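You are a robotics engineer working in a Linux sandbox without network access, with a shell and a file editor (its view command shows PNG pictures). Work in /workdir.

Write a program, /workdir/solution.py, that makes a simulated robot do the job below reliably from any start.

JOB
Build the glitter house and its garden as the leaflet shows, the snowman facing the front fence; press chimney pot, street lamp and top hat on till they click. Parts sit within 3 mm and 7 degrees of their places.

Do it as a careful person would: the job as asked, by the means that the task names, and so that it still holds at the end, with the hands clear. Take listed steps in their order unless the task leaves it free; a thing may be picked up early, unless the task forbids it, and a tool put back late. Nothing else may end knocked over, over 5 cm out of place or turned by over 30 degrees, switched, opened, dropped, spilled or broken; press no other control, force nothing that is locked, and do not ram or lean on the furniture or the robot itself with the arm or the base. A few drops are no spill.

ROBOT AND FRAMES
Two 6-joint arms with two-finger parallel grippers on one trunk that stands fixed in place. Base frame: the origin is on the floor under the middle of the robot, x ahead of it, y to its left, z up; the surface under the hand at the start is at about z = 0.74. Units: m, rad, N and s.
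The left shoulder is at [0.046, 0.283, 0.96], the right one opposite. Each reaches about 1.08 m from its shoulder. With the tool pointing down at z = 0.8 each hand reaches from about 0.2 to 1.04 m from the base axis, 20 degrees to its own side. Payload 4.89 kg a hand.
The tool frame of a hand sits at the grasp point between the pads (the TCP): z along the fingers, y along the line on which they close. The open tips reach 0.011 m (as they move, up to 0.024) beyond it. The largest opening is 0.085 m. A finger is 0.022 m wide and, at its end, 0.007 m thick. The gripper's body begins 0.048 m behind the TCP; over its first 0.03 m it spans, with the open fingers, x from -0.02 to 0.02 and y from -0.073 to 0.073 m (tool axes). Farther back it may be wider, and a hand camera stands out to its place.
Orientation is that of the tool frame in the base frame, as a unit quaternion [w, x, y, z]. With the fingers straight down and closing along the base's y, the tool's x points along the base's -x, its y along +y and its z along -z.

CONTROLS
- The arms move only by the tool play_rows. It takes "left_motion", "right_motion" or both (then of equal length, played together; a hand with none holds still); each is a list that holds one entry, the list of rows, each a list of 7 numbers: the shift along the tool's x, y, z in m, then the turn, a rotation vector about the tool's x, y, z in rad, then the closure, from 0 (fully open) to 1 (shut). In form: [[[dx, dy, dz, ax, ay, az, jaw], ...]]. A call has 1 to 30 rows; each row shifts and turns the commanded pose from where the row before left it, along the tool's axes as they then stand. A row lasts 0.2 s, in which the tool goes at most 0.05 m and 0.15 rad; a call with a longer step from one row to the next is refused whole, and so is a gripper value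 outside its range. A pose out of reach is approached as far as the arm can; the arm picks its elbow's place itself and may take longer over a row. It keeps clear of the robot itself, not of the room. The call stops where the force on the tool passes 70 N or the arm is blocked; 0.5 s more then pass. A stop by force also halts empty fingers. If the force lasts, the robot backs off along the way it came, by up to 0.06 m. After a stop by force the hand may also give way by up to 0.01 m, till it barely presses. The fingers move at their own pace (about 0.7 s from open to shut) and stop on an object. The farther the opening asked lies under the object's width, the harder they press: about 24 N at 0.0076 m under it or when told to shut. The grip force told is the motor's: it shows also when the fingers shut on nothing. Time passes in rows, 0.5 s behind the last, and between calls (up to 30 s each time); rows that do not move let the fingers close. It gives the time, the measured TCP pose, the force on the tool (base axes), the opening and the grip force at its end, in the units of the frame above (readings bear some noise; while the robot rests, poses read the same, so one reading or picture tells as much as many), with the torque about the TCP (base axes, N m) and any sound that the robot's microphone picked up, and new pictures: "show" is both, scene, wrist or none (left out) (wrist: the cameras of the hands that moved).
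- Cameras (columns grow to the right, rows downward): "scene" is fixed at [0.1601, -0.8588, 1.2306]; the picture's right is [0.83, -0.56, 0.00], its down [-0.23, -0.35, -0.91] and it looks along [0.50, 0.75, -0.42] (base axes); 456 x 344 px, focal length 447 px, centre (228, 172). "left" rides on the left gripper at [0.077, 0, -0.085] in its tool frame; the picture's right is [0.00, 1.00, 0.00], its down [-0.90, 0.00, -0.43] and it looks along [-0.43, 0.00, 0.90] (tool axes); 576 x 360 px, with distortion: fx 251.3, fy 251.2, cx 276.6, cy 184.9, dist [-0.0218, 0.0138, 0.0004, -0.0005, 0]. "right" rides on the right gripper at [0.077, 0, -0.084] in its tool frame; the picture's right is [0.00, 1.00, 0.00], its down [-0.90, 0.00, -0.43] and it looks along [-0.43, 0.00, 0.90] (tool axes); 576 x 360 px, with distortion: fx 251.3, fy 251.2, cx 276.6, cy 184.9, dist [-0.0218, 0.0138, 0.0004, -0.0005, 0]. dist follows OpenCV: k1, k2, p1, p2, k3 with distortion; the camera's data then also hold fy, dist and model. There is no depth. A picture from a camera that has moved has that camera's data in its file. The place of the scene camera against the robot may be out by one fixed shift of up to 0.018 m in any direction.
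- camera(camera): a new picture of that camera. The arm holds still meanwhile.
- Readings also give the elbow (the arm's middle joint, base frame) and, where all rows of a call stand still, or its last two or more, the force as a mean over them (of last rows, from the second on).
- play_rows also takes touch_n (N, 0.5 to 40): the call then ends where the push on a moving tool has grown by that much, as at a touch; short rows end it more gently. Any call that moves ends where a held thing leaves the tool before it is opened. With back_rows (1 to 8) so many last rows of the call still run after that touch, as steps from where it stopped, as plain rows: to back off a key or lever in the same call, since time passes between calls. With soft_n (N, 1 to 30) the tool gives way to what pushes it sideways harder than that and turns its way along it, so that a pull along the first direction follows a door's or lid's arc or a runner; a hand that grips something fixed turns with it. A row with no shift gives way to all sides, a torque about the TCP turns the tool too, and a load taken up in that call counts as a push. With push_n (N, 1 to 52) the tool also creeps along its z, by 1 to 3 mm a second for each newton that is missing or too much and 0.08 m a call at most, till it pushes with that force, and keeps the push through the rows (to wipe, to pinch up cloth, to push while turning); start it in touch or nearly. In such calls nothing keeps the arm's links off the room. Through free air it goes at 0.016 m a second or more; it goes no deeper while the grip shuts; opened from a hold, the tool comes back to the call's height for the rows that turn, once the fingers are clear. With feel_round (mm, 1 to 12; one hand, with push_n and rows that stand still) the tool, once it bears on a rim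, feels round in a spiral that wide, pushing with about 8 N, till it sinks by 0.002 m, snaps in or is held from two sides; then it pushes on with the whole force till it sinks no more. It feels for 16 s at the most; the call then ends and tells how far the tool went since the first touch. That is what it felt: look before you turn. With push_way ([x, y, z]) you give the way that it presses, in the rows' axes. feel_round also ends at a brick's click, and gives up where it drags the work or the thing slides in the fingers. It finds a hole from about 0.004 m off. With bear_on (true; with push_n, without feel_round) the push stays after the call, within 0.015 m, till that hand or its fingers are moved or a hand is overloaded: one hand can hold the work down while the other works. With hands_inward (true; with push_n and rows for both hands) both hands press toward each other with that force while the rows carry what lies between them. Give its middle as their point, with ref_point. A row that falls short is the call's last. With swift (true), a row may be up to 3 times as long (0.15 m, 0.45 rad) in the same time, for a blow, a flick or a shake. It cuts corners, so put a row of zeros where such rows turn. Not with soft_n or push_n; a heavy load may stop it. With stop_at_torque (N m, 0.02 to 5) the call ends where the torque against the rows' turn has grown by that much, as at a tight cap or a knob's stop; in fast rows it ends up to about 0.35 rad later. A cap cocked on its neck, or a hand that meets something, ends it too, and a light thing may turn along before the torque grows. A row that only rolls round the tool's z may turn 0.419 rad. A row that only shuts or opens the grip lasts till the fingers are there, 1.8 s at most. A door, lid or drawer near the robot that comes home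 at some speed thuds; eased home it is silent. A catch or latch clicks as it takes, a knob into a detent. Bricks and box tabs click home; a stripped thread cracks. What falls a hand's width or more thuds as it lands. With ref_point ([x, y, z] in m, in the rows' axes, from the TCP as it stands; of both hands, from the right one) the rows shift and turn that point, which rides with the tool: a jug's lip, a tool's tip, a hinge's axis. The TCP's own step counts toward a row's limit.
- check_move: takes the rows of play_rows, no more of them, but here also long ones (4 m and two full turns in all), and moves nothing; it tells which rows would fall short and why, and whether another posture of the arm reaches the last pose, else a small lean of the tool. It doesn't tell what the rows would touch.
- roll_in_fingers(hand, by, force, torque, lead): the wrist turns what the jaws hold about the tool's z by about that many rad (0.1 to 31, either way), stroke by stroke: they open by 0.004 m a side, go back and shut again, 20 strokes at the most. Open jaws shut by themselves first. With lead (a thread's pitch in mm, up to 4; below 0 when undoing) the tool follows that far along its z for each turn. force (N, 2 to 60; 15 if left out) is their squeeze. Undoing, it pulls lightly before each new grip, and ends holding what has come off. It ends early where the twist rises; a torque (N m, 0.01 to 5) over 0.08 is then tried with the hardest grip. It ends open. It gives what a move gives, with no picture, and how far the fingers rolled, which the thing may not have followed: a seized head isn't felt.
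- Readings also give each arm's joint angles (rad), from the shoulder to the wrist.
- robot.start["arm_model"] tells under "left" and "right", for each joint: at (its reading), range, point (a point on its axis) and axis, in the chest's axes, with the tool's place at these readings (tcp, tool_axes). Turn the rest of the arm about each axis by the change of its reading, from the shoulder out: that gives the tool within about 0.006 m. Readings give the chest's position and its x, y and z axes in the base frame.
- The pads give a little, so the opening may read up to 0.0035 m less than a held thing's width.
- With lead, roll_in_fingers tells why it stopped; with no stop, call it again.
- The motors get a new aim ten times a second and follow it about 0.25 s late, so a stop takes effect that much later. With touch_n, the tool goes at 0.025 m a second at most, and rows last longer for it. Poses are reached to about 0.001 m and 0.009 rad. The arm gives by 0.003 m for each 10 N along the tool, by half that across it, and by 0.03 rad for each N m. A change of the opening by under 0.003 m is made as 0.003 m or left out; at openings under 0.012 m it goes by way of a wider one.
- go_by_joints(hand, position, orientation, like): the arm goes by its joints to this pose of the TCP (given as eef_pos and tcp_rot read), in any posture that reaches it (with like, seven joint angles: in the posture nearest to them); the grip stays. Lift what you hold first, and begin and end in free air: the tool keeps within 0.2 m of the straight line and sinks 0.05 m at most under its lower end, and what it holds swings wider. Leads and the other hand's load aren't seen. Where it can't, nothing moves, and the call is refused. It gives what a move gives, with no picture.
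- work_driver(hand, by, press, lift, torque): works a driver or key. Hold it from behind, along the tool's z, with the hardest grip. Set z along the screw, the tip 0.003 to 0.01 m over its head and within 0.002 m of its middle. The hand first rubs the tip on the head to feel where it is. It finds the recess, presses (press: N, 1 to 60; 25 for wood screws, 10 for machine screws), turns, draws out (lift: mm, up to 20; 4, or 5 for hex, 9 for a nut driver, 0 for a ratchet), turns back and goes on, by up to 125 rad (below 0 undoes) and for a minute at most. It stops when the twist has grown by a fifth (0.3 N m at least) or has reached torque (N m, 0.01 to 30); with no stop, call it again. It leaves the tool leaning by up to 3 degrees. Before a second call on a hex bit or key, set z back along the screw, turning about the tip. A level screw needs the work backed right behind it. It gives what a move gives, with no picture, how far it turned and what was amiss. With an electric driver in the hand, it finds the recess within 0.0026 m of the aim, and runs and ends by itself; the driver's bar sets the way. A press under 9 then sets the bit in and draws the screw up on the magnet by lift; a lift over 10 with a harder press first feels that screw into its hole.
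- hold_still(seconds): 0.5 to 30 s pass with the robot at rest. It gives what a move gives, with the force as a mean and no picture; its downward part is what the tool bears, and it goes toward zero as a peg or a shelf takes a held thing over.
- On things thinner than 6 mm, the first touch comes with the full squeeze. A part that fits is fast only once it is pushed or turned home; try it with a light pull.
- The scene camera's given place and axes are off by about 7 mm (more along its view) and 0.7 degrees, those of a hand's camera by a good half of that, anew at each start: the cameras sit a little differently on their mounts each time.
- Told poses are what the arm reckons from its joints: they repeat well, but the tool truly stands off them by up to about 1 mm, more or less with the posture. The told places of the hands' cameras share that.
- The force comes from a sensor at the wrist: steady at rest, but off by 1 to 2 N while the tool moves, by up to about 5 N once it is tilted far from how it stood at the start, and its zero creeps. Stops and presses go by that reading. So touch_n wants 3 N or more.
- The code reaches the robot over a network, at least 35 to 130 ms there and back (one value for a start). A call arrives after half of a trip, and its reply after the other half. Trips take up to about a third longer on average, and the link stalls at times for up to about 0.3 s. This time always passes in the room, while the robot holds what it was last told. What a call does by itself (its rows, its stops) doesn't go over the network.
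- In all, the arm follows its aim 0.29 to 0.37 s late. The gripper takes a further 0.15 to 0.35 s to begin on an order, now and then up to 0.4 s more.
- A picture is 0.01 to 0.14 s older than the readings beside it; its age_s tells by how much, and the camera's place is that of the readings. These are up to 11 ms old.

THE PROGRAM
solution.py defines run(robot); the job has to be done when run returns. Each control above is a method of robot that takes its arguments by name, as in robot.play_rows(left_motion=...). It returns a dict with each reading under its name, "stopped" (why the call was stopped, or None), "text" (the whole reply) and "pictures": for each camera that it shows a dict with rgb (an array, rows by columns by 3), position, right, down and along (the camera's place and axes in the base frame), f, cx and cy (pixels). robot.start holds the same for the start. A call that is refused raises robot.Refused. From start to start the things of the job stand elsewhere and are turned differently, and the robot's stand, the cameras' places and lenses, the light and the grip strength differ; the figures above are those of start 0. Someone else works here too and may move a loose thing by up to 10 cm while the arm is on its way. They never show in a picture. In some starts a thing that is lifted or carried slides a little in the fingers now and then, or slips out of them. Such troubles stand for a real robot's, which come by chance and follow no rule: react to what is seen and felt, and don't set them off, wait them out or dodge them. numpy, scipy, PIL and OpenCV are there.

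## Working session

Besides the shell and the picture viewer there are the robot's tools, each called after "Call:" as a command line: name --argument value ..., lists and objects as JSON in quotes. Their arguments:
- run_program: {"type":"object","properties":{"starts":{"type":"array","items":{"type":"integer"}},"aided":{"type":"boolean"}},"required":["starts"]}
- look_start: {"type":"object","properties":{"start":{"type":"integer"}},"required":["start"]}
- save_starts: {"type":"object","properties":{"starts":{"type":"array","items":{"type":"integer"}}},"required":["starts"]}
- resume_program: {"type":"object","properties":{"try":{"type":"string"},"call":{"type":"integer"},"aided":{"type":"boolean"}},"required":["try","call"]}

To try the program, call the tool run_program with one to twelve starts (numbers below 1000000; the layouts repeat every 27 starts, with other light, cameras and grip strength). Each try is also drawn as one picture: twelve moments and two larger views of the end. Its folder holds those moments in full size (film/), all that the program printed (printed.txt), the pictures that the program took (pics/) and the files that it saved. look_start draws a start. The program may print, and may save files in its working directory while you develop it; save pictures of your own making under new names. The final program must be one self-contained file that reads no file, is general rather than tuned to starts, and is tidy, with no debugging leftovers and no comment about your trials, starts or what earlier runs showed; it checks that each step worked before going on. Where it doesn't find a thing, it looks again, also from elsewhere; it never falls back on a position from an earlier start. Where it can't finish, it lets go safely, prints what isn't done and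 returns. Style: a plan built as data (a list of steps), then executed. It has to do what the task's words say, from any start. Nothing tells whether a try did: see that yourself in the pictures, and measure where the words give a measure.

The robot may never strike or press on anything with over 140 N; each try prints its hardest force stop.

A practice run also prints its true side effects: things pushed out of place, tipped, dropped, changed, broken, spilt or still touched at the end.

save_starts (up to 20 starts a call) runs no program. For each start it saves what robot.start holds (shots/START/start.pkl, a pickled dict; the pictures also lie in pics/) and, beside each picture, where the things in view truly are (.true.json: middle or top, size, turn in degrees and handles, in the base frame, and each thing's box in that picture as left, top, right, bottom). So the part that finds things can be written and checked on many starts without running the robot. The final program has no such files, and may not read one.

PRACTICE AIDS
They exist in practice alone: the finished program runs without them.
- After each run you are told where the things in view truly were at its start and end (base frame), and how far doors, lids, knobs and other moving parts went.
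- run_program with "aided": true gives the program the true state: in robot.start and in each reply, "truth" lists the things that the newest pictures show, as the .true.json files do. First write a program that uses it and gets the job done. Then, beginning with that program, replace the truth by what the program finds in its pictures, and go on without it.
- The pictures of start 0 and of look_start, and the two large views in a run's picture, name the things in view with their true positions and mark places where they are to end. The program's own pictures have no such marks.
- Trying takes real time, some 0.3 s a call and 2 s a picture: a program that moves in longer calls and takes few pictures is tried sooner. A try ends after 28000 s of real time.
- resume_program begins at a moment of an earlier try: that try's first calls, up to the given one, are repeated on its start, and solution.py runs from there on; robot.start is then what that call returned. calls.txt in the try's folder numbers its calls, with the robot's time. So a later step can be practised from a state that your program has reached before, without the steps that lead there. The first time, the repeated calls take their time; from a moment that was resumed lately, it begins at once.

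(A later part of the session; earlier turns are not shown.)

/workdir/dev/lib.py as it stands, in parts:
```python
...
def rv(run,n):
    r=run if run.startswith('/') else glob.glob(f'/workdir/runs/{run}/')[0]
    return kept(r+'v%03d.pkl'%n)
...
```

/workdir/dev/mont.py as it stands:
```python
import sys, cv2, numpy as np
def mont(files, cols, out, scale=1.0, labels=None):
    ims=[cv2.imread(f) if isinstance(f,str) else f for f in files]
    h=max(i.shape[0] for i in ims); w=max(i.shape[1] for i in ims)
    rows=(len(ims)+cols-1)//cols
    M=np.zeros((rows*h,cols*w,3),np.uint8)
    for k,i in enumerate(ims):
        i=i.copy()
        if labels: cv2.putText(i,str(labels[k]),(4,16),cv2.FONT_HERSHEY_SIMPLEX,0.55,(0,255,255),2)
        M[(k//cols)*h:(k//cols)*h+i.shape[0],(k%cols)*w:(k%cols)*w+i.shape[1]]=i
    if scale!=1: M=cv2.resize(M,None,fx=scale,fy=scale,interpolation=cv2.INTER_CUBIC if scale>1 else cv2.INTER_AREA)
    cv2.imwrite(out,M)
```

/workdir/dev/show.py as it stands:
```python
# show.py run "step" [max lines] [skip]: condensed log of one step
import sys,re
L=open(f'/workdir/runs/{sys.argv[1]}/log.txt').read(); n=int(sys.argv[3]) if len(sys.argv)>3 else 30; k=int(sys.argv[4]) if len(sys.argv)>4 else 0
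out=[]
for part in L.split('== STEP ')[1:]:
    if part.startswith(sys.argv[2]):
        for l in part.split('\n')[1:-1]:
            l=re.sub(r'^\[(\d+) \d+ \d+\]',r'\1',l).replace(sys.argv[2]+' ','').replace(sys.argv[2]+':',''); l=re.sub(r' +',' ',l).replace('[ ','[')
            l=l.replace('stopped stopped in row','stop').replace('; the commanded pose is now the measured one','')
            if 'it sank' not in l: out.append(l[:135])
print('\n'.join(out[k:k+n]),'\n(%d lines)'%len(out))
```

```bash
cd /workdir/dev; ./py show.py 031_start1016 "door gable" 30; ./py show.py 031_start1016 "back gable" 30; ./py show.py 031_start1016 "roof" 30;  ./py show.py 031_start1016 "tall tree" 44
```

```text
214 close v58 0.58 [3.9 204. -13. ] t0 y-0 err [1.1 1. 0.7] tilt 0.0/0.0 yaw 0.5
216 move 0.3 take 0.1 lean 0 open 23 leave 0.2 lean 0 open 21 to [10. 30. -9.] t0 y0
223 picked gap 4.7 f 22
229 touch [-4.2 2.5 19.5] [0.1 3.4 2. ]
233 touch [-0.7 -2.1 9.6] [-0.8 0.1 0.3]
245 close v63 0.69 [-5.6 3.4 10.4] t95 y-69 err [-0.8 1.1 0.4] tilt 94.9/94.0 yaw -41.8
249 move 2.1 take 0.6 lean 55 open 85 leave 0.5 lean 40 open 84 to [5. 202. -13.] t0 y0
256 touch [-0.1 0.3 1.9] [-0.6 -2.7 0.3]
257 down [-0.2 0.1 -0.4]
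259 picked gap 74.1 f 19
263 inhand v66 0.74 moved [-0.4 0.2 -2. ] | prior err [-0.9 -0.3 1.9] tilt 0.1/2.0 yaw -0.3 | fit err [-1.3 -0. -0.2] tilt 1.8/2.0 yaw 
266 touch [0.1 -0.3 10.2] [-2.6 -2. 0.5]
267 push 8 [-0.1 -0.2 10.1] [-3.1 -1.6 7.4]
269 push 10 feel_round [-1.8 0.9 2.7] [-4.1 -2.9 -1.1]
279 close v68 0.71 [2.5 204.4 -13.8] t0 y-1 err [-0.4 1.4 -0.1] tilt 0.0/0.0 yaw -0.8
281 move 0.3 take 0.1 lean 0 open 23 leave 0.2 lean 0 open 21 to [10. 30. -9.] t0 y0
288 picked gap 4.7 f 23
292 free [-4.3 0.4 11.9] [-1.1 -0.4 -0.2]
296 touch [-1.1 -0. 9.1] [-3.9 -0.3 1.4]
297 push 8 [-1. 0.2 9. ] [-4.6 -0.6 9.2]
299 push 10 feel_round [-4.6 2. -1.1] [-2.1 -0.3 0. ]
309 cal share 0.93 [-4.5 0.9 -0. ] t0 y-1 [-3.1 1.5 3.5]
314 close v75 0.63 [10.1 30. -9. ] t0 y-0 err [-0.5 -0.1 0.7] tilt 0.0/0.0 yaw -0.0 
(23 lines)
321 close v78 0.66 [75.1 202.3 -13. ] t0 y-0 err [-0.4 0.1 0.7] tilt 0.0/0.0 yaw -0.0
323 move 0.3 take 0.1 lean 0 open 23 leave 0.2 lean 0 open 21 to [70. 30. -9.] t0 y0
330 picked gap 4.7 f 22
334 free [4. -0.2 13.6] [-0.9 -0.2 -0.4]
338 touch [0.6 -0.1 0.2] [-0.9 -0.2 0.3]
345 close v81 0.60 [70.5 30.3 -9. ] t0 y-0 err [-0.1 1. 0.7] tilt 0.0/0.0 yaw -0.0 
(6 lines)
353 close v84 0.70 [47.4 -231.8 -13. ] t0 y180 err [0.2 0.1 -0. ] tilt 0.0/0.0 yaw -0.2
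355 move 0.4 take 0.1 lean 0 open 40 leave 0.2 lean 0 open 38 to [40. 30. 40.8] t0 y0
361 picked gap 22.1 f 24
366 SLIP [40. 29.6 159.7] t180 y-90 
368 MOVEFAIL [-0.3 -0.3 0.4] 0.0335398890281326 [-0.3 0.1 0.4] [40. 29.6 159.7] t180 y-90
368 PRINT the part left the right hand
376 search v88 0.60 [39. 29.8 40.8] t0 y-0
381 close v91 0.73 [38.8 29.4 40.7] t1 y-0 err [0.1 0.9 -0.4] tilt 0.8/0.0 yaw -0.4 
(8 lines)
421 close v101 0.74 [6.5 -405.8 -12.9] t0 y12 err [-0.1 0.3 -0. ] tilt 0.0/0.0
423 move 1.0 take 0.1 lean 0 open 55 leave 0.2 lean 0 open 53 to [64. -50. -9.] t0 y90
429 picked gap 35.9 f 19
433 inhand v104 0.56 moved [-0.1 0.5 1. ] | prior err [0.5 -1. 0.1] tilt 0.3/0.0 | fit err [0.4 -0.4 1.1] tilt 0.3/0.0
436 touch [-0.1 -0.3 15.1] [-0.2 0.3 0.3]
437 push 8 [0.1 -0.2 15.1] [-1.7 -0.5 6.6]
438 push 10 feel_round [-0.6 3. 14.9] [-2.9 -0.9 7.9]
443 touch [-1.8 1.4 14.9] [-0.4 0.2 0.2]
444 push 8 [-1.6 1.5 14.8] [-1.8 -0.3 6.5]
445 push 10 feel_round [-1.6 4.9 14.6] [-3.4 -2.1 8.2]
450 touch [1.2 -2. 14.9] [-0.3 -0.3 0.2]
451 push 8 [1.5 -2. 14.9] [-1.8 -1. 6.6]
452 push 10 feel_round [0.9 1.1 14.2] [-1.7 -2.7 6.5]
457 inhand v105 0.47 moved [0.5 0.1 -0.2] | prior err [-1.5 0. 1.5] tilt 0.2/0.0 | fit err [-1. 0.1 1.3] tilt 0.1/0.0
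460 touch [0.2 0.3 0.9] [-0.4 0. -0.6]
461 PRINT it found no way in
470 close v107 0.77 [7.6 -404.9 -13. ] t0 y2 err [0. 1.1 -0.1] tilt 0.0/0.0
472 move 1.1 take 0.1 lean 0 open 55 leave 0.2 lean 0 open 53 to [64. -50. -9.] t0 y90
478 picked gap 36.4 f 19
482 inhand v110 0.58 moved [-0.1 0.5 -0.1] | prior err [-0.1 0.3 -0. ] tilt 0.4/1.0 | fit err [-0.2 0.8 -0.1] tilt 0.5/1.0
485 touch [-0.6 0.2 14.8] [0. 0. 0.4]
486 push 8 [-0.3 0.3 14.7] [-1.5 -0.4 6.8]
488 push 10 feel_round [0.1 2.5 9.3] [0. 0.1 0.3]
495 close v111 0.62 [64.5 -50.4 -5.3] t7 y89 err [-1.2 0.5 0.3] tilt 7.0/10.0
497 move 1.1 take 0.2 lean 7 open 55 leave 0.2 lean 0 open 53 to [64. -50. -9.] t0 y90
505 picked gap 35.9 f 20
509 inhand v114 0.47 moved [0.1 -0.1 0.3] | prior err [-0.9 1.1 0.4] tilt 0.1/4.0 | fit err [-0.9 0.9 0.6] tilt 0.3/4.0
512 touch [0.4 -0.6 5.7] [0.2 -0.2 0.5]
513 push 8 [0.4 -0.7 5.5] [0.9 1.1 7.7]
514 push 10 feel_round [-0.6 -0.3 4.3] [12.3 -1.8 6.1]
530 cal share 1.00 [-0.5 0.2 0. ] t0 y-0 [0.8 4.3 5.2]
537 close v119 0.75 [63. -49.8 -5.5] t9 y91 err [-0.5 0.9 -0.1] tilt 9.0/10.0
539 move 1.3 take 0.4 lean 9 open 49 leave 0.2 lean 0 open 53 to [64. -50. -9.] t0 y90
545 picked gap 35.6 f 19
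549 inhand v122 0.49 moved [-0.1 0.9 -0.6] | prior err [-0.2 -0.7 -0.1] tilt 0.2/0.0 | fit err [-0.3 0.2 -0.8] tilt 0.9/0.0
552 touch [-0.2 -0. 8.7] [0. -0.6 0.2]
553 push 8 [0.2 -0.5 4.9] [-1.7 -1.1 7.2]
555 push 10 feel_round [0.3 -3.1 4.6] [-0.2 0.7 0.8]
559 touch [-1. 1.2 8.7] [0. -0.2 0.3]
560 push 8 [-0.9 1.2 8.7] [-1.5 -0.9 6.8]
562 push 10 feel_round [-0.1 -1.6 3.4] [-0.1 0. 0.3]
569 close v123 0.77 [63.6 -50.3 -5.6] t9 y91 err [0.1 0.6 -0.1] tilt 8.9/10.0
571 move 1.3 take 0.4 lean 9 open 55 leave 0.2 lean 0 open 53 to [64. -50. -9.] t0 y90
579 picked gap 36.9 f 19 
(138 lines)
```

```bash
cd /workdir; sed -n 1,226p src/10_kit.py
```

```text
# ---------------------------------------------------------------------------- the kit (mm)

TABLE_HEIGHT = 0.74
PLATE_HALF = (85, 130)
TABLE, BOARD, RACK = -22, -13, -4

# The plate's slots (x, y, length along x, length along y) and holes (x, y, diameter).
OPENINGS = (
    (-28, -127, 36.5, 5.5), (-64, -83, 5.5, 36.5), (-64, -24, 5.5, 36.5), (-64, 30, 5.5, 26.5),
    (-64, 84, 5.5, 36.5), (40, -4.5, 30.5, 5.5), (40, 64.5, 30.5, 5.5), (10, 30, 5.5, 44.5),
    (70, 30, 5.5, 44.5), (64, -110, 10.5), (64, -50, 10.5), (-4, 96, 10.5), (-4, -76, 26.9),
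    (40, 30, 38.8))
LAMP_PEG = (-28, -14)

# The slots of the rack beside the plate, in which the flat parts come: x, y and length along y.
RACK_OPENINGS = ((-65, 202, 26.5), (5, 202, 44.5), (75, 202, 44.5), (-65, 295, 36.5), (5, 295, 30.5),
                 (75, 295, 30.5), (-65, 380, 36.5), (5, 380, 36.5), (75, 380, 36.5))

# Places along the racks' edges, and the way (degrees) that points outward there.
LEDGES = ((-30, 420, 90), (40, 420, 90), (-85, 250, 180), (-85, 338, 180), (-85, 202, 180),
          (-30, 160, -90), (40, 160, -90), (-30, -318, 90), (40, -318, 90), (-30, -362, -90))


def fixed(*pieces):
    return [Body([piece], pose()) for piece in pieces]


# What things can rest on: table, board, the two racks and the plate.
FLOORS = fixed(
    box((-146, 500), (-1100, 700), (TABLE - 30, TABLE)),
    box((-132, 101), (-438, 428), (TABLE, BOARD)),
    box((-85, 95), (-362, -318), (BOARD, RACK)),
    box((-85, 95), (160, 420), (BOARD, RACK)),
    box((-80, 90), (-140, 130), (BOARD, 0)))
WOOD, PLATE = FLOORS[1], FLOORS[-1]

# What stands round the work: leaflet, ink pad, pegs, the plate's brackets, stamps and paper racks.
FURNITURE = fixed(
    Piece([(x, y, z) for y in (-162, 262) for x, z in ((110, TABLE), (285, 240), (300, TABLE))]),
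    box((138, 285), (355, 465), (TABLE, -8)),
    lathed(None, (3, 0), (3, 8), at=LAMP_PEG, sides=8),
    lathed(None, (3, BOARD), (3, BOARD + 8), at=(75, -405), sides=8),
    *(box(xs, ys, (BOARD, RACK)) for xs in ((-87, -60), (75, 98))
      for ys in ((-148, -120), (105, 133))),
    *(piece for y in (-240, -340) for piece in (
        box((138, 180), (y - 35, y + 35), (TABLE, 2)),
        lathed(None, (9, 0), (18, 45), (10, 62), at=(159, y), sides=8))),
    Piece([(x, y, z) for x, y in ((127, -442), (123, -517), (238, -524), (242, -448))
           for z in (TABLE, 17)]),
    box((126, 240), (-508, -455), (17, 96)),
    box((128, 250), (-900, -565), (TABLE, 105)))
LEAFLET, INK_PAD = FURNITURE[:2]
FIXTURES = FLOORS + FURNITURE

MOUTHS = fixed(
    *(box((x - 3.5, x + 3.5), (y - 23, y + 23), (RACK - 1, RACK)) for x, y, _ in RACK_OPENINGS),
    *(box((x - size[0] / 2, x + size[0] / 2), (y - size[-1] / 2, y + size[-1] / 2), (-1, 0))
      for x, y, *size in OPENINGS))


def tree(colour, radii):
    """Tiers of 12 mm on a trunk, under a tip of snow."""
    tiers = [lathed(colour, (r - 0.4, z), (r - 0.4, z + 9.5), (upper, z + 12))
             for z, r, upper in zip(itertools.count(8.8, 12), radii, radii[1:] + (6.5,))]
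    top = 8.8 + 12 * len(radii)
    return [lathed("wood", (4, 0), (5, 1), (5, 8.8)), *tiers,
            lathed("white", (6.5, top), (0.5, top + 11))]


def panel(colour, tab, *outlines):
    """Flat pieces, 5 mm thick, over a tab."""
    tab_outline = [(y * s, z) for s in (-1, 1) for y, z in
                   ((tab / 2 - 1.5, 0), (tab / 2, 1.5), (tab / 2, 9))]
    return [slab((-2.5, 2.5), outline, colour) for outline in (tab_outline, *outlines)]


def pointed(y, half, bottom, shoulder, top):
    return [(y - half, bottom), (y + half, bottom), (y - half, shoulder), (y + half, shoulder),
            (y, top)]


def rail(half, bottom, top):
    return [(y, z) for y in (-half, half) for z in (bottom, top)]


def roof_side(side):
    return [slab((-43, 43), [(side * y, z) for y, z in outline], colour) for colour, outline in (
        ("red", ((47.5, 0), (50, 2.2), (13.5, 38), (11.3, 35.8))),
        ("white", ((13.5, 38), (11.3, 35.8), (0, 47), (0, 51.3))))]


SHAPES = {
    "tea light": [lathed("cream", (17.5, 0), (19, 1.5), (19, 21.7)),
                  lathed("ivory", (19, 21.7), (19, 22)), lathed("ivory", (17.5, -0.1), (17.5, 1)),
                  lathed("amber", (2, 22), (3.7, 26.5), (3, 32), (0.4, 39), sides=10)],
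    "side wall": panel("mint", 30, rail(27, 9, 58)),
    "door gable": [*panel("pink", 44, pointed(0, 37, 9, 60, 97)),
                   slab((-2.6, 2.6), rail(10, 9, 35) + rail(7.5, 39, 40) + rail(3, 42, 43), "crimson")],
    "back gable": panel("pink", 44, pointed(0, 37, 9, 60, 97)),
    "roof": [*roof_side(-1), *roof_side(1), box((-11, 11), (-11, 11), (42, 70.5), "white"),
             lathed("wood", (3, 70), (3, 76.5), (1.8, 78), sides=10)],
    "chimney pot": [lathed("clay", (7.5, 0), (7.5, 13.5)), lathed("clay", (8.3, 13.5), (8.3, 16)),
                    lathed("black", (4.7, 15), (4.7, 16.1)), lathed("umber", (3.6, -0.1), (3.6, 1))],
    "tall tree": tree("purple", (18.5, 15.5, 12, 9)),
    "small tree": tree("green", (16.5, 13, 9)),
    "snowman": [lathed("white", (12, 0), (13, 1), (13, 29), (11, 32)),
                lathed("blue", (11.8, 32), (11.8, 36)),
                lathed("white", (10.7, 36), (10.7, 48), (7.5, 51)),
                lathed("wood", (3, 51), (3, 57.5), (1.8, 59), sides=10),
                Piece([(-19, 0, 42), (-9, -2, 42), (-9, 2, 42), (-9, 0, 40), (-9, 0, 44)], "clay")],
    "street lamp": [lathed("black", (8, 0), (8, 12)), lathed("black", (6, 12), (6, 47)),
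                    lathed("yellow", (6, 47), (8.5, 50), (8.5, 64)),
                    lathed("black", (9.5, 64), (9.5, 65), (2, 70)),
                    lathed("black", (1.8, 70), (1.8, 74), sides=8)],
    "top hat": [lathed("black", (12, 0), (12, 1.5)), lathed("red", (8.3, 1.5), (8.3, 5.3)),
                lathed("black", (8, 5.3), (8, 16))],
    "gate": panel("red", 26, rail(23, 9, 13), rail(23, 24, 28),
                  *(pointed(y, 4, 9, top - 4, top)
                    for y, top in ((-19, 41), (-6.3, 46), (6.3, 46), (19, 41)))),
    "fence": panel("pale", 36, rail(28, 9, 13), rail(28, 24, 28),
                   *(pointed(y, 4, 9, 34.3, 38.5) for y in (-24, -12, 0, 12, 24))),
}

# The snowman's buttons and eyes.
COALS = np.array([(-13.1, 0, 14), (-13.1, 0, 19), (-13.1, 0, 24),
                  (-9.9, -4.4, 45.3), (-9.9, 4.4, 45.3)]) * MM

# key, radius: the colour that gives a part away, and the size of that patch; tilts: how the part
# rests on a level top (upright, lying, upside down); turns: how many ways round it looks and fits
# the same (0 for a round part); squeeze: how far under its width the jaws are told to close.
Kind = namedtuple("Kind", "key radius tilts turns squeeze")
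KINDS = {
    "roof": Kind("red", 35, (0, 90), 2, 10),
    "tall tree": Kind("purple", 16, (0, 106), 0, 7),
    "small tree": Kind("green", 14, (0, 108), 0, 7),
    "snowman": Kind("blue", 10, (0, 90), 1, 7),
    "street lamp": Kind("yellow", 8, (0, 89), 0, 12),
    "tea light": Kind("ivory", 18, (0, 90, 139), 0, 3.6),
    "chimney pot": Kind("clay", 8, (0, 90, 180), 0, 11),
    "top hat": Kind("black", 9, (0, 105, 180), 0, 11),
    "door gable": Kind("pink", 30, (0, 90), 2, 7),
    "back gable": Kind("pink", 30, (0, 90), 2, 7),
    "side wall": Kind("mint", 24, (0, 90), 2, 7),
    "gate": Kind("red", 18, (0, 90), 2, 7),
    "fence": Kind("pale", 18, (0, 90), 2, 7),
}

# Where the pads may grip, best first: the width there, the ways (degrees) in which the jaws may
# stand, and the half breadth, bottom and top of the patch that they touch. By its ends, a round
# part is gripped along its axis.
FACES, EDGES, ENDS = (90, 270), (0, 180), (90, -90)
HOLDS = {
    "roof": [(22, (90,), 10, 53, 70), (22, (0,), 10, 53, 70)],
    "tall tree": [(37, (0,), 0, 10, 20)],
    "small tree": [(33, (0,), 0, 10, 20)],
    "snowman": [(26, range(0, 360, 20), 0, 2, 29)],
    "street lamp": [(12, (0,), 0, 13, 46), (16, (0,), 0, 0, 12), (74, ENDS, 2, -2, 2)],
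    "tea light": [(38, (0,), 0, 2, 21)],
    "chimney pot": [(15, (0,), 0, 0, 16), (16, ENDS, 4, -4, 4)],
    "top hat": [(16, (0,), 0, 2, 16), (16, ENDS, 4, -4, 4)],
    "door gable": [(5, FACES, 18, 40, 78), (74, EDGES, 2, 12, 58)],
    "back gable": [(5, FACES, 18, 40, 78), (74, EDGES, 2, 12, 58)],
    "side wall": [(5, FACES, 26, 25, 58), (54, EDGES, 2, 12, 58)],
    "gate": [(5, FACES, 22, 12, 38), (46, EDGES, 2, 10, 36)],
    "fence": [(5, FACES, 27, 12, 35), (56, EDGES, 2, 10, 35)],
}

PANELS = [kind for kind, holds in HOLDS.items() if holds[0][1] is FACES]
CORNERS = {kind: np.vstack([piece.corners for piece in pieces]) for kind, pieces in SHAPES.items()}
MIDDLES = {kind: UP * corners[:, 2].max() / 2 for kind, corners in CORNERS.items()}


@functools.lru_cache(None)
def part_skin(kind):
    return np.vstack([piece.skin(5 * MM) for piece in SHAPES[kind]])


def middle_of(kind, frame):
    return carry(frame, MIDDLES[kind])


def displacement(kind, a, b):
    """How far apart the part's middle lies in two poses."""
    return np.linalg.norm(middle_of(kind, a) - middle_of(kind, b))


def tilt_of(frame):
    return angle_between(frame[:3, 2], UP)


def lowest(kind, frame):
    return carry(frame, CORNERS[kind])[:, 2].min()


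def laid(kind, spot, axes):
    """The pose in which the part rests on a spot with these axes."""
    frame = pose(spot - axes @ MIDDLES[kind], axes)
    return raised(frame, spot[2] - lowest(kind, frame))


def rack_slots(kind):
    """The poses in which a flat part can stand in the rack; none for other parts."""
    tab = np.ptp(SHAPES[kind][0].corners[:, 1])
    return [pose(np.array([x, y, BOARD]) * MM) for x, y, length in RACK_OPENINGS
            if kind in PANELS and length * MM > tab]


def racked(kind, frame):
    return any(displacement(kind, slot, frame) < 5 * MM for slot in rack_slots(kind))


def ledge_poses(kind):
    """A flat part lying on a rack with its top end over the edge, where fingers get a deep hold."""
    borne = min(1.3 * MIDDLES[kind][2], 47 * MM)
    return [pose(np.array([x, y, RACK + 2.5]) * MM, yawed(way * DEG) @ pitched(90 * DEG))
            @ pose(-UP * borne) for x, y, way in LEDGES]


def equivalents(kind, frame):
    """The poses in which the part looks and fits the same as in this one."""
    count = 1 if "gable" in kind and tilt_of(frame) < 20 * DEG else KINDS[kind].turns or 24
    if not KINDS[kind].turns and 20 * DEG < tilt_of(frame) < 160 * DEG:
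        frame = frame @ pose(axes=yawed(math.atan2(frame[2, 1], frame[2, 0])))
    return np.array([frame @ pose(axes=yawed(2 * math.pi * i / count)) for i in range(count)])
```

```bash
cd /workdir/dev; ./py show.py 031_start1016 "right wall" 30; ./py show.py 031_start1016 "left wall" 30; cat vc.py; ./py vc.py 031 1016/43 1016/44 1016/55 1016/63 1016/75 1016/91
```

```text
90 close v30 0.70 [75.4 294.9 -14.4] t0 y-0 err [-0.7 0.1 -0.3] tilt 0.0/0.0 yaw -0.0
92 move 0.3 take 0.1 lean 0 open 23 leave 0.1 lean 0 open 21 to [40. -4.5 -9. ] t0 y90
99 picked gap 4.7 f 23
102 SLIP [75.4 294.9 62.1] t180 y-90 
104 MOVEFAIL [0.2 0.1 -60.1] 0.3806403566903102 [-0.7 0.2 -0.1] [75.4 294.9 157.7] t180 y-90
104 PRINT the part left the left hand
114 search v34 0.63 [75.6 294.5 -13. ] t0 y0
119 close v38 0.60 [75.1 294.1 -13. ] t0 y-0 err [-1. 0.4 1.2] tilt 0.0/0.0 yaw 0.0
121 move 0.3 take 0.1 lean 10 open 23 leave 0.1 lean 10 open 21 to [40. -4.5 -9. ] t0 y90
127 picked gap 4.7 f 22
133 touch [0.9 -0.9 14.4] [-1.3 0.2 0. ]
134 push 8 [0.7 -1. 14.3] [-3.3 1.3 7.9]
136 push 10 feel_round [0.8 -0.9 6.1] [-1.4 -0.5 0. ]
143 close v41 0.59 [39.6 -4.7 -9. ] t0 y90 err [-1.3 0.5 1.2] tilt 0.0/0.0 yaw 0.0 
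(14 lines)
150 close v44 0.56 [5. 294.5 -13. ] t0 y0 err [-1.1 -0.2 1.2] tilt 0.0/0.0 yaw 0.0
152 move 0.3 take 0.1 lean 0 open 23 leave 0.1 lean 0 open 21 to [40. 64.5 -9. ] t0 y90
160 touch [0.6 0. -7.5] [0. -0.3 0.2]
162 picked gap 4.7 f 23
164 heard thud
166 SLIP [7.6 278. 157.5] t180 y96 
168 MOVEFAIL [-24.9 164. -7.1] 64.55413414935798 [-0.7 -0.1 -0.2] [40.2 64.5 166.7] t180 y180
168 PRINT the part left the left hand
178 search v48 0.65 [6.8 272.1 -4.5] t0 y9
183 close v52 0.71 [6.8 272. -4. ] t0 y9 err [-0.2 0.3 0.2] tilt 0.0/0.0 yaw -0.4
185 move 0.3 take 0.1 lean 0 open 23 leave 0.1 lean 0 open 21 to [40. 64.5 -9. ] t0 y-90
191 picked gap 4.7 f 22
197 touch [0.4 -0.4 7.7] [-1.1 -0.4 -0.3]
198 push 8 [0.2 -0.5 7.5] [-3.4 0.9 7.8]
200 push 10 feel_round [-0.1 -0.4 -0.6] [-0.8 0. -0.1]
207 close v55 0.58 [40. 64.3 -9. ] t0 y90 err [-1. 0.6 1.2] tilt 0.0/0.0 yaw 0.0
207 SHIFTED [4.8 -1.3 0. ] t0 y0 
(17 lines)
# vc.py RUN start/view ... : crops of close looks with the fitted part drawn
from lib import *
import re
ims=[]
for a in sys.argv[2:]:
    s,n=a.split('/'); n=int(n); run='%s_start%s'%(sys.argv[1],s); L=open(f'/workdir/runs/{run}/log.txt').read()
    m=re.search(r'close v%d ([a-z ]+) (\d\.\d\d) \[([^\]]*)\]'%n,L); p=np.array([float(x) for x in m[3].split()])*MM
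    f=rv(run,n+2).other['where'].get(m[1]); k=KIND_OF[m[1]]
    ok=f is not None and np.linalg.norm(f[:3,3]-p)<0.002
    col=[crop(rv(run,n+i),middle_of(k,f) if ok else p,70,1,[(SHAPES[k],f)] if ok and i else []) for i in (0,1)]
    cv2.putText(col[0],a,(2,12),0,0.45,(255,0,0),1); ims.append(np.vstack(col)); print(a,m[1],m[2],np.round(p*1000))
cv2.imwrite('/workdir/v/a.png',np.hstack(ims))Traceback (most recent call last):
  File "/workdir/dev/vc.py", line 7, in <module>
    m=re.search(r'close v%d ([a-z ]+) (\d\.\d\d) \[([^\]]*)\]'%n,L); p=np.array([float(x) for x in m[3].split()])*MM
                                                                                                   ~^^^
TypeError: 'NoneType' object is not subscriptable
```

```bash
cd /workdir/dev; cat lib.py | head -60; cat > vv.py <<'E'
# vv.py RUNDIR n n n ... : whole views, small
from lib import *
ims=[]
for n in sys.argv[2:]:
    v=rv(sys.argv[1],int(n)); im=cv2.cvtColor((v.rgb*255).astype(np.uint8),cv2.COLOR_RGB2BGR); cv2.putText(im,n,(4,16),0,0.6,(255,0,0),2); ims.append(im)
while len(ims)%3: ims.append(ims[0]*0)
cv2.imwrite('/workdir/v/a.png',np.vstack([np.hstack(ims[i:i+3]) for i in range(0,len(ims),3)]))
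E
./py vv.py 031_start1016 55 63 64 75 81 91
```

```text
import glob, sys, os, pickle, json, time
sys.path.insert(0,'/workdir/dev')
from mont import mont
for _f in sorted(glob.glob('/workdir/src/[0-9]*.py')): exec(compile(open(_f).read(),_f,'exec'))
KIND_OF={s.name:s.kind for s in PLAN}
np.set_printoptions(suppress=True, linewidth=200, precision=3)
def load_pic(f):
    j=json.load(open(f[:-4]+'.json')); j['rgb']=cv2.imread(f)[...,::-1]; return j
def truth(s):
    T={}
    for c in ('scene','right','left'):
        for t in json.load(open(f'/workdir/shots/{s}/pics/000_{c}.true.json'))['things']: T[(t['name'],tuple(t['centre']))]=t
    return list(T.values())
def true_kit(s):
    g=[t for t in truth(s) if t['name']=='garden gate'][0]['centre']; return pose([g[0]+0.065,g[1]-0.202,0.762])
def kept(f,base=np.eye(4)):
    d=pickle.load(open(f,'rb')); c=Camera(); c.error=d['error']; c.white=d.get('white'); v=View(d,c,base,base@d['tool'],d['gap']); v.other=d.get('other'); return v
def bgr(v): return np.ascontiguousarray((v.rgb[...,::-1]*255).round().astype(np.uint8))
def rect(v,o,ex,ey,w,h,res):
    a,b=np.meshgrid((np.arange(int(w/res))+.5)*res-w/2,(np.arange(int(h/res))+.5)*res-h/2)
    return v.sample(bgr(v),v.project(np.array(o)+a[...,None]*np.array(ex)+b[...,None]*np.array(ey)),True)
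from vis import grid
def lastrun(): return sorted(glob.glob('/workdir/runs/*/'))[-1]
def draw(im,v,pieces,frame,S=1,col=(0,255,0),off=(0,0)):
    for p in pieces:
        P=carry(frame,p.corners)
        h=ConvexHull(p.corners); 
        es=set()
        for k,(s,nb) in enumerate(zip(h.simplices,h.neighbors)):
            for j in range(3):
                n1,n2=h.equations[k],h.equations[nb[j]]
                e=carry(inverse(frame),v.eye[:3,3]); f1=n1[:3]@e+n1[3]>0; f2=n2[:3]@e+n2[3]>0
                if f1!=f2 or (f1 and n1[:3]@n2[:3]<0.5 and p.colour is None): es.add(tuple(sorted(np.delete(s,j))))
        for a,b in es:
            L=P[a]+np.linspace(0,1,20)[:,None]*(P[b]-P[a]); L=L[carry(inverse(v.eye),L)[:,2]>0.03]
            q=carry(inverse(v.eye),L); L=L[np.hypot(q[:,0],q[:,1])<1.6*q[:,2]]
            if len(L)>1: cv2.polylines(im,[np.round(((v.project(L)-off+.5)*S-.5)*8).astype(np.int32)],False,col,1,cv2.LINE_AA,3)
    return im
def crop(v,centre,half,S,bodies=(),gamma=1):
    u=np.round(v.project(centre)).astype(int); off=u-half
    im=np.pad(bgr(v),((400,400),(400,400),(0,0)))[np.clip(off[1]+400,0,1000):,np.clip(off[0]+400,0,1200):][:2*half,:2*half]
    im=cv2.resize((255*(im/255.)**gamma).astype(np.uint8),None,fx=S,fy=S,interpolation=cv2.INTER_CUBIC)
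    for b in bodies: draw(im,v,b[0],b[1],S,b[2] if len(b)>2 else (255,255,0),off)
    return im
NAMES={'side wall':'side wall','back gable':'back gable','door gable':'door gable','garden gate':'gate','picket fence':'fence','small glitter tree':'small tree','tall glitter tree':'tall tree','battery tea light':'tea light','glitter roof':'roof','snowman':'snowman','chimney pot':'chimney pot','street lamp':'street lamp','top hat':'top hat'}
DATA=sorted(glob.glob('/workdir/runs/01[23]_start*/'),key=lambda r:int(r[:-1].split('start')[1]))
def sno(r): return int(r.rstrip('/').split('start')[1])
def data(r):
    d=json.load(open(r+'truth.json')); return np.array(d['kr']),np.array(d['kl']),d['things']
def views_of(r,names,side='right'):
    kr,kl,T=data(r); k=kr if side=='right' else kl
    W=plate_white([kept(r+f'cal_{side}{i}.pkl') for i in range(4)],k); vs=[kept(r+n+'.pkl',inverse(k)) for n in names]
    for v in vs: v.camera.white=W
    return vs
def vs_truth(kind,frame,T):
    c=carry(frame,MIDDLES[kind]); ts=[t for t in T if NAMES.get(t['name'])==kind]
    if not ts: return None
    t=min(ts,key=lambda t:np.linalg.norm(c-t['centre'])); 
    return (c-t['centre'])*1000,tilt_of(frame)/DEG,t['tilt'],wrapped((heading(frame)-(t['yaw']+90)*DEG)*max(KINDS[kind].turns,1))/max(KINDS[kind].turns,1)/DEG if KINDS[kind].turns else 0
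def rv(run,n):
```

View /workdir/v/a.png

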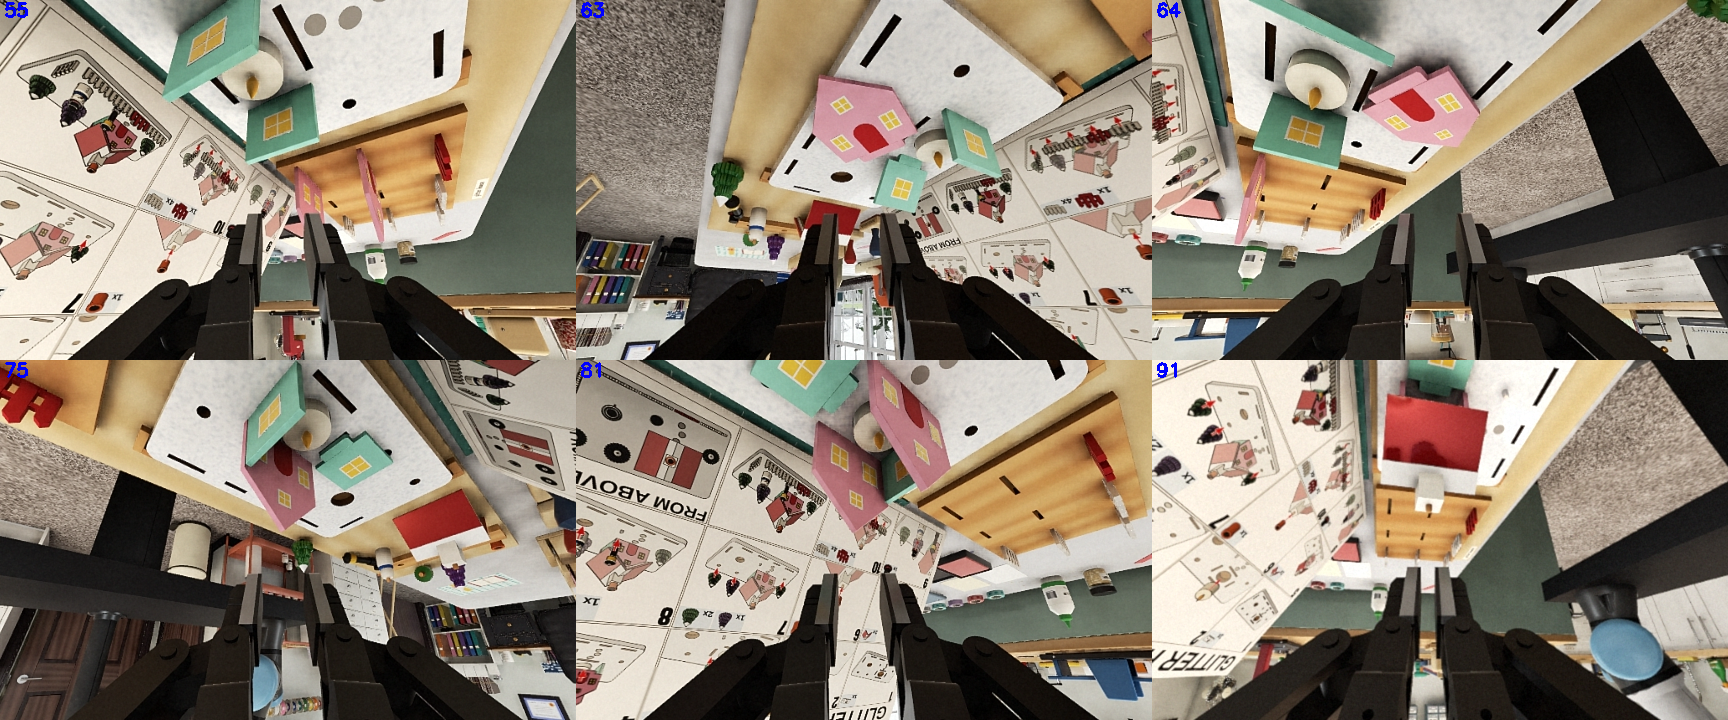

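```bash
cd /workdir/dev; ./py show.py 031_start1016 "back tree" 16; ./py show.py 031_start1016 "right fence" 40; ./py show.py 031_start1016 "side fence" 30; grep -h "cal share" ../runs/031_*/log.txt | grep -v "^\[[0-9][0-9] " | cut -c1-100
```

```text
919 close v172 0.82 [-122.8 -130.7 -12.8] t0 y-6 err [0.2 0.6 0.1] tilt 0.0/0.0
921 move 1.0 take 0.1 lean 0 open 51 leave 0.1 lean 0 open 49 to [64. -110. -9.] t0 y45
927 picked gap 32.0 f 19
929 heard thud
931 SLIP [-29.6 -120.4 63.6] t180 y-160 
933 MOVEFAIL [-23.4 -2.7 -3.4] 6.236881958572077 [-0.4 0. -0.5] [63.8 -110.2 73.3] t180 y-135
933 PRINT the part left the right hand
944 search v176 0.07 None
953 search v180 0.05 None
962 search v184 0.01 None
968 search v188 0.08 None
968 PRINT it is not where it was last seen
974 search v192 0.06 None
978 search v194 0.02 None
987 search v196 0.04 None
993 search v200 0.23 [286.3 -205. 6.3] t63 y98 
(35 lines)
1367 close v303 0.39 [-64.9 295.6 -13. ] t0 y-0 err [-0.3 0.5 0.4] tilt 0.0/0.0 yaw -0.0
1369 move 0.4 take 0.1 lean 0 open 23 leave 0.2 lean 0 open 21 to [-64. -83. -9.] t0 y0
1376 picked gap 4.7 f 23
1380 SLIP [-64. -83.1 104.6] t180 y-90 
1382 MOVEFAIL [-0. 0.3 0. ] 0.25951164195267334 [-1. 0.7 0.8] [-64. -83.1 104.6] t180 y-90
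1382 PRINT the part left the left hand
1390 search v307 0.88 [-42.1 -31.5 3. ] t90 y5
1394 close v310 0.77 [-42.8 -31.1 2.6] t90 y7 err [-1.2 0.7 0.8] tilt 90.0/90.0 yaw 89.6
1398 move 1.1 take 0.5 lean 0 open 64 leave 0.1 lean 0 open 72 to [-60. 250. 1.] t90 y-63
1405 touch [0.4 -0.6 3.6] [-0.7 0.3 2. ]
1406 down [0.2 0.2 -0.6]
1408 PRINT the fingers closed to 49 mm
1417 close v314 0.72 [-36.9 -28.4 2.5] t90 y8 err [-0.8 0.4 0.7] tilt 90.0/90.0 yaw -89.9
1421 move 1.1 take 0.5 lean 0 open 64 leave 0.1 lean 0 open 72 to [-60. 250. 1.] t90 y-63
1428 touch [0.7 0.1 4.3] [-1.4 -0.2 2.1]
1429 down [0.2 -0.1 0.2]
1431 PRINT the fingers closed to 50 mm
1443 cal share 1.00 [0.1 1. -0.1] t0 y0 [-3.1 1.5 3.5]
1453 search v322 0.18 [176.9 -294.3 24.1] t90 y178
1457 close v325 NONE
1457 search v322 0.07 None
1465 search v327 0.03 None
1469 search v331 0.25 [-43.8 -138.5 0.8] t30 y86
1474 close v333 NONE
1474 search v331 0.25 [26.7 -139.1 1.2] t24 y87
1479 close v335 NONE
1479 search v331 0.22 [143.2 -170.3 29. ] t101 y-100
1484 close v337 NONE
1490 search v339 0.26 [275.4 412.8 -14.1] t61 y163
1497 close v342 NONE
1497 search v339 0.07 None
1497 PRINT it is not where it was last seen
1507 search v345 0.26 [-142.9 344.4 -17.3] t24 y-11
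1515 close v349 NONE
1515 search v345 0.23 [-0.2 35. -5.6] t28 y-12
1519 close v351 NONE
1519 search v345 0.05 None
1527 search v353 0.23 [-45.6 117.3 -2.2] t17 y-83
1532 close v356 NONE
1532 search v353 0.00 None 
(110 lines)
2043 close v488 0.50 [74.6 380.8 -13. ] t0 y-0 err [-0.7 0.5 0.4] tilt 0.0/0.0 yaw -0.0
2045 move 0.3 take 0.1 lean 10 open 23 leave 0.1 lean 10 open 21 to [-28. -127. -9.] t0 y-90
2052 picked gap 4.7 f 22
2054 heard thud
2056 SLIP [33.5 181.5 190.5] t173 y-125 
2058 MOVEFAIL [46.2 224.5 -4.7] 39.83140852105993 [-1.4 -0.2 1.8] [-30.9 -127. 196.7] t170 y180
2058 PRINT the part left the left hand
2068 search v492 1.31 [25.5 116.9 3.8] t111 y-90
2073 close v496 1.03 [25.9 116.7 7.4] t111 y-90 err [-0.4 0.8 2.6] tilt 111.1/111.0 yaw -12.8
2081 move 1.0 take 0.4 lean 22 open 68 leave 0.2 lean 0 open 72 to [-30. 395. 1.] t90 y-153
2089 down [0.2 -0.3 -3.3]
2091 PRINT the fingers closed to 49 mm
2099 close v500 1.09 [23.9 116.5 7.4] t110 y-90 err [-0.5 0.7 3.8] tilt 110.4/111.0 yaw -13.5
2105 move 1.0 take 0.3 lean 21 open 74 leave 0.2 lean 0 open 72 to [-30. 395. 1.] t90 y-153
2111 down [0.7 -0.8 -3.3]
2113 PRINT the fingers closed to 49 mm
2127 cal share 1.00 [-0.3 0.8 -0.2] t0 y-0 [-3.1 1.5 3.5]
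2135 search v508 0.23 [167.1 -291.6 28.1] t90 y170
2139 close v511 NONE
2139 search v508 0.01 None
2147 search v513 0.21 [-29. 2.6 28. ] t90 y173
2158 close v519 NONE
2158 search v513 0.21 [-29. 2.6 28. ] t90 y173
2162 close v521 NONE
2162 search v513 0.16 [54.8 -69.6 2.9] t43 y-106
2167 close v523 NONE
2171 search v525 0.54 [242.2 -274.7 7.1] t151 y172
2175 close v527 NONE
2175 PRINT it is not where it was last seen
2183 search v530 0.55 [269.6 -286.1 -19.7] t66 y148 
(56 lines)
[224 631 1180] cal share 1.00 [ 4.6  2.2 -0. ] t0 y-1 [ 5.8  1.  -0.9]
[679 1620 2584] cal share 1.00 [ 0.6  0.2 -0.1] t0 y-0 [ 1.2 -1.2 -0.5]
[991 2396 3641] cal share 1.00 [ 0.5 -0.3  0. ] t0 y-0 [ 5.8  1.  -0.9]
[527 1068 1862] cal share 1.00 [ 1.2 -4.5  0.1] t0 y-0 [-0.6 -0.8  2.8]
[600 1219 2097] cal share 1.00 [ 0.1 -0.  -0.1] t0 y0 [-0.6 -0.8  2.8]
[167 467 755] cal share 1.00 [ 0.1  0.1 -0.1] t0 y-0 [-1.   2.9  2.8]
[690 1874 2779] cal share 1.00 [ 1.5  3.9 -0.1] t0 y-1 [-1.   2.9  2.8]
[805 2110 3045] cal share 1.00 [0.  0.1 0. ] t0 y-0 [-1.   2.9  2.8]
[465 1092 1587] cal share 1.00 [-0.1 -0.4  0. ] t0 y-0 [-0.3  0.2  8.4]
[842 1932 2888] cal share 0.00 [0. 0. 0.] t0 y0 [ 3.5 -2.6  1.5]
[948 2178 3291] cal share 0.00 [0. 0. 0.] t0 y0 [ 3.5 -2.6  1.5]
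[1054 2423 3660] cal share 0.00 [0. 0. 0.] t0 y0 [ 3.5 -2.6  1.5]
[309 704 1131] cal share 0.93 [-4.5  0.9 -0. ] t0 y-1 [-3.1  1.5  3.5]
[530 1224 2106] cal share 1.00 [-0.5  0.2  0. ] t0 y-0 [0.8 4.3 5.2]
[674 1532 2747] cal share 1.00 [-0.3  0.1 -0. ] t0 y-0 [0.8 4.3 5.2]
[821 1831 3252] cal share 1.00 [-0.6  1.   0. ] t0 y0 [0.8 4.3 5.2]
[1031 2334 3909] cal share 1.00 [ 0.3  0.1 -0. ] t0 y0 [0.8 4.3 5.2]
[1443 3265 5019] cal share 1.00 [ 0.1  1.  -0.1] t0 y0 [-3.1  1.5  3.5]
[1704 4560 7307] cal share 1.00 [ 0.1  0.8 -0.1] t0 y0 [-3.1  1.5  3.5]
[1793 4762 7620] cal share 1.00 [ 0.   0.9 -0. ] t0 y0 [-3.1  1.5  3.5]
[1971 5267 8391] cal share 1.00 [ 0.2  0.9 -0.1] t0 y0 [-3.1  1.5  3.5]
[2127 5620 8915] cal share 1.00 [-0.3  0.8 -0.2] t0 y-0 [-3.1  1.5  3.5]
[2277 6287 9961] cal share 0.97 [-0.5  0.8 -0. ] t0 y-0 [-3.1  1.5  3.5]
[470 1054 1498] cal share 1.00 [ 0.6 -0.3  0. ] t0 y-0 [-2.5  0.7 -2.9]
[992 2252 3330] cal share 0.00 [0. 0. 0.] t0 y0 [-0.1 -3.7 -6.1]
[1118 2504 3651] cal share 0.86 [ 9.  -2.8  2.6] t0 y-1 [-2.5  0.7 -2.9]
[1359 2901 4227] cal share 0.71 [ 5.3 -1.   3.1] t0 y-2 [-2.5  0.7 -2.9]
[1548 3219 4648] cal share 0.90 [ 4.3 -0.6  3.1] t0 y-2 [-2.5  0.7 -2.9]
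[1721 3657 5368] cal share 0.28 [ 6.1 -1.3  0.6] t0 y-0 [-2.5  0.7 -2.9]
[1899 4117 6073] cal share 0.27 [ 7.2 -2.4 -1.8] t0 y-0 [-2.5  0.7 -2.9]
[2103 4641 7085] cal share 0.80 [ 2.  -1.4  0. ] t0 y-0 [-2.5  0.7 -2.9]
[2405 5410 8557] cal share 0.31 [6.2 2.8 7.4] t0 y-2 [-2.5  0.7 -2.9]
[2542 5737 9008] cal share 0.70 [-2.3  2.1  2.1] t0 y1 [-2.5  0.7 -2.9]
[2676 6046 9400] cal share 0.91 [-12.5   0.5  -0.4] t0 y1 [-2.5  0.7 -2.9]
[343 741 1265] cal share 1.00 [ 0.7 -0.5 -0.1] t0 y-0 [-3.5 -5.6 -0.4]
[624 1386 2535] cal share 1.00 [ 0.9  4.8 -0.1] t0 y1 [-3.4 -1.2 11.4]
[759 1620 2563] cal share 1.00 [ 1.4  3.1 -0. ] t0 y0 [  0.3   1.2 -12.1]
[968 2063 3131] cal share 1.00 [-5.7  1.1  0. ] t0 y1 [ 1.1 -0.7 -4.7]
[125 300 607] cal share 1.00 [ 0.6  4.6 -0.1] t0 y0 [ 3.9  3.4 -4.6]
[483 1121 1654] cal share 1.00 [-0.4  0.7 -0.1] t0 y0 [ 3.9  3.4 -4.6]
[781 1688 2846] cal share 1.00 [-3.2 -3.4  0. ] t0 y-1 [ 0.9  1.  -0.4]
[548 1263 2059] cal share 1.00 [-5.  -0.9  0.1] t0 y-0 [-1.8 -1.4 -2.7]
[745 1501 2532] cal share 1.00 [-3.6 -3.7 -0.2] t0 y-1 [  4.5  -2.  -10.2]
```

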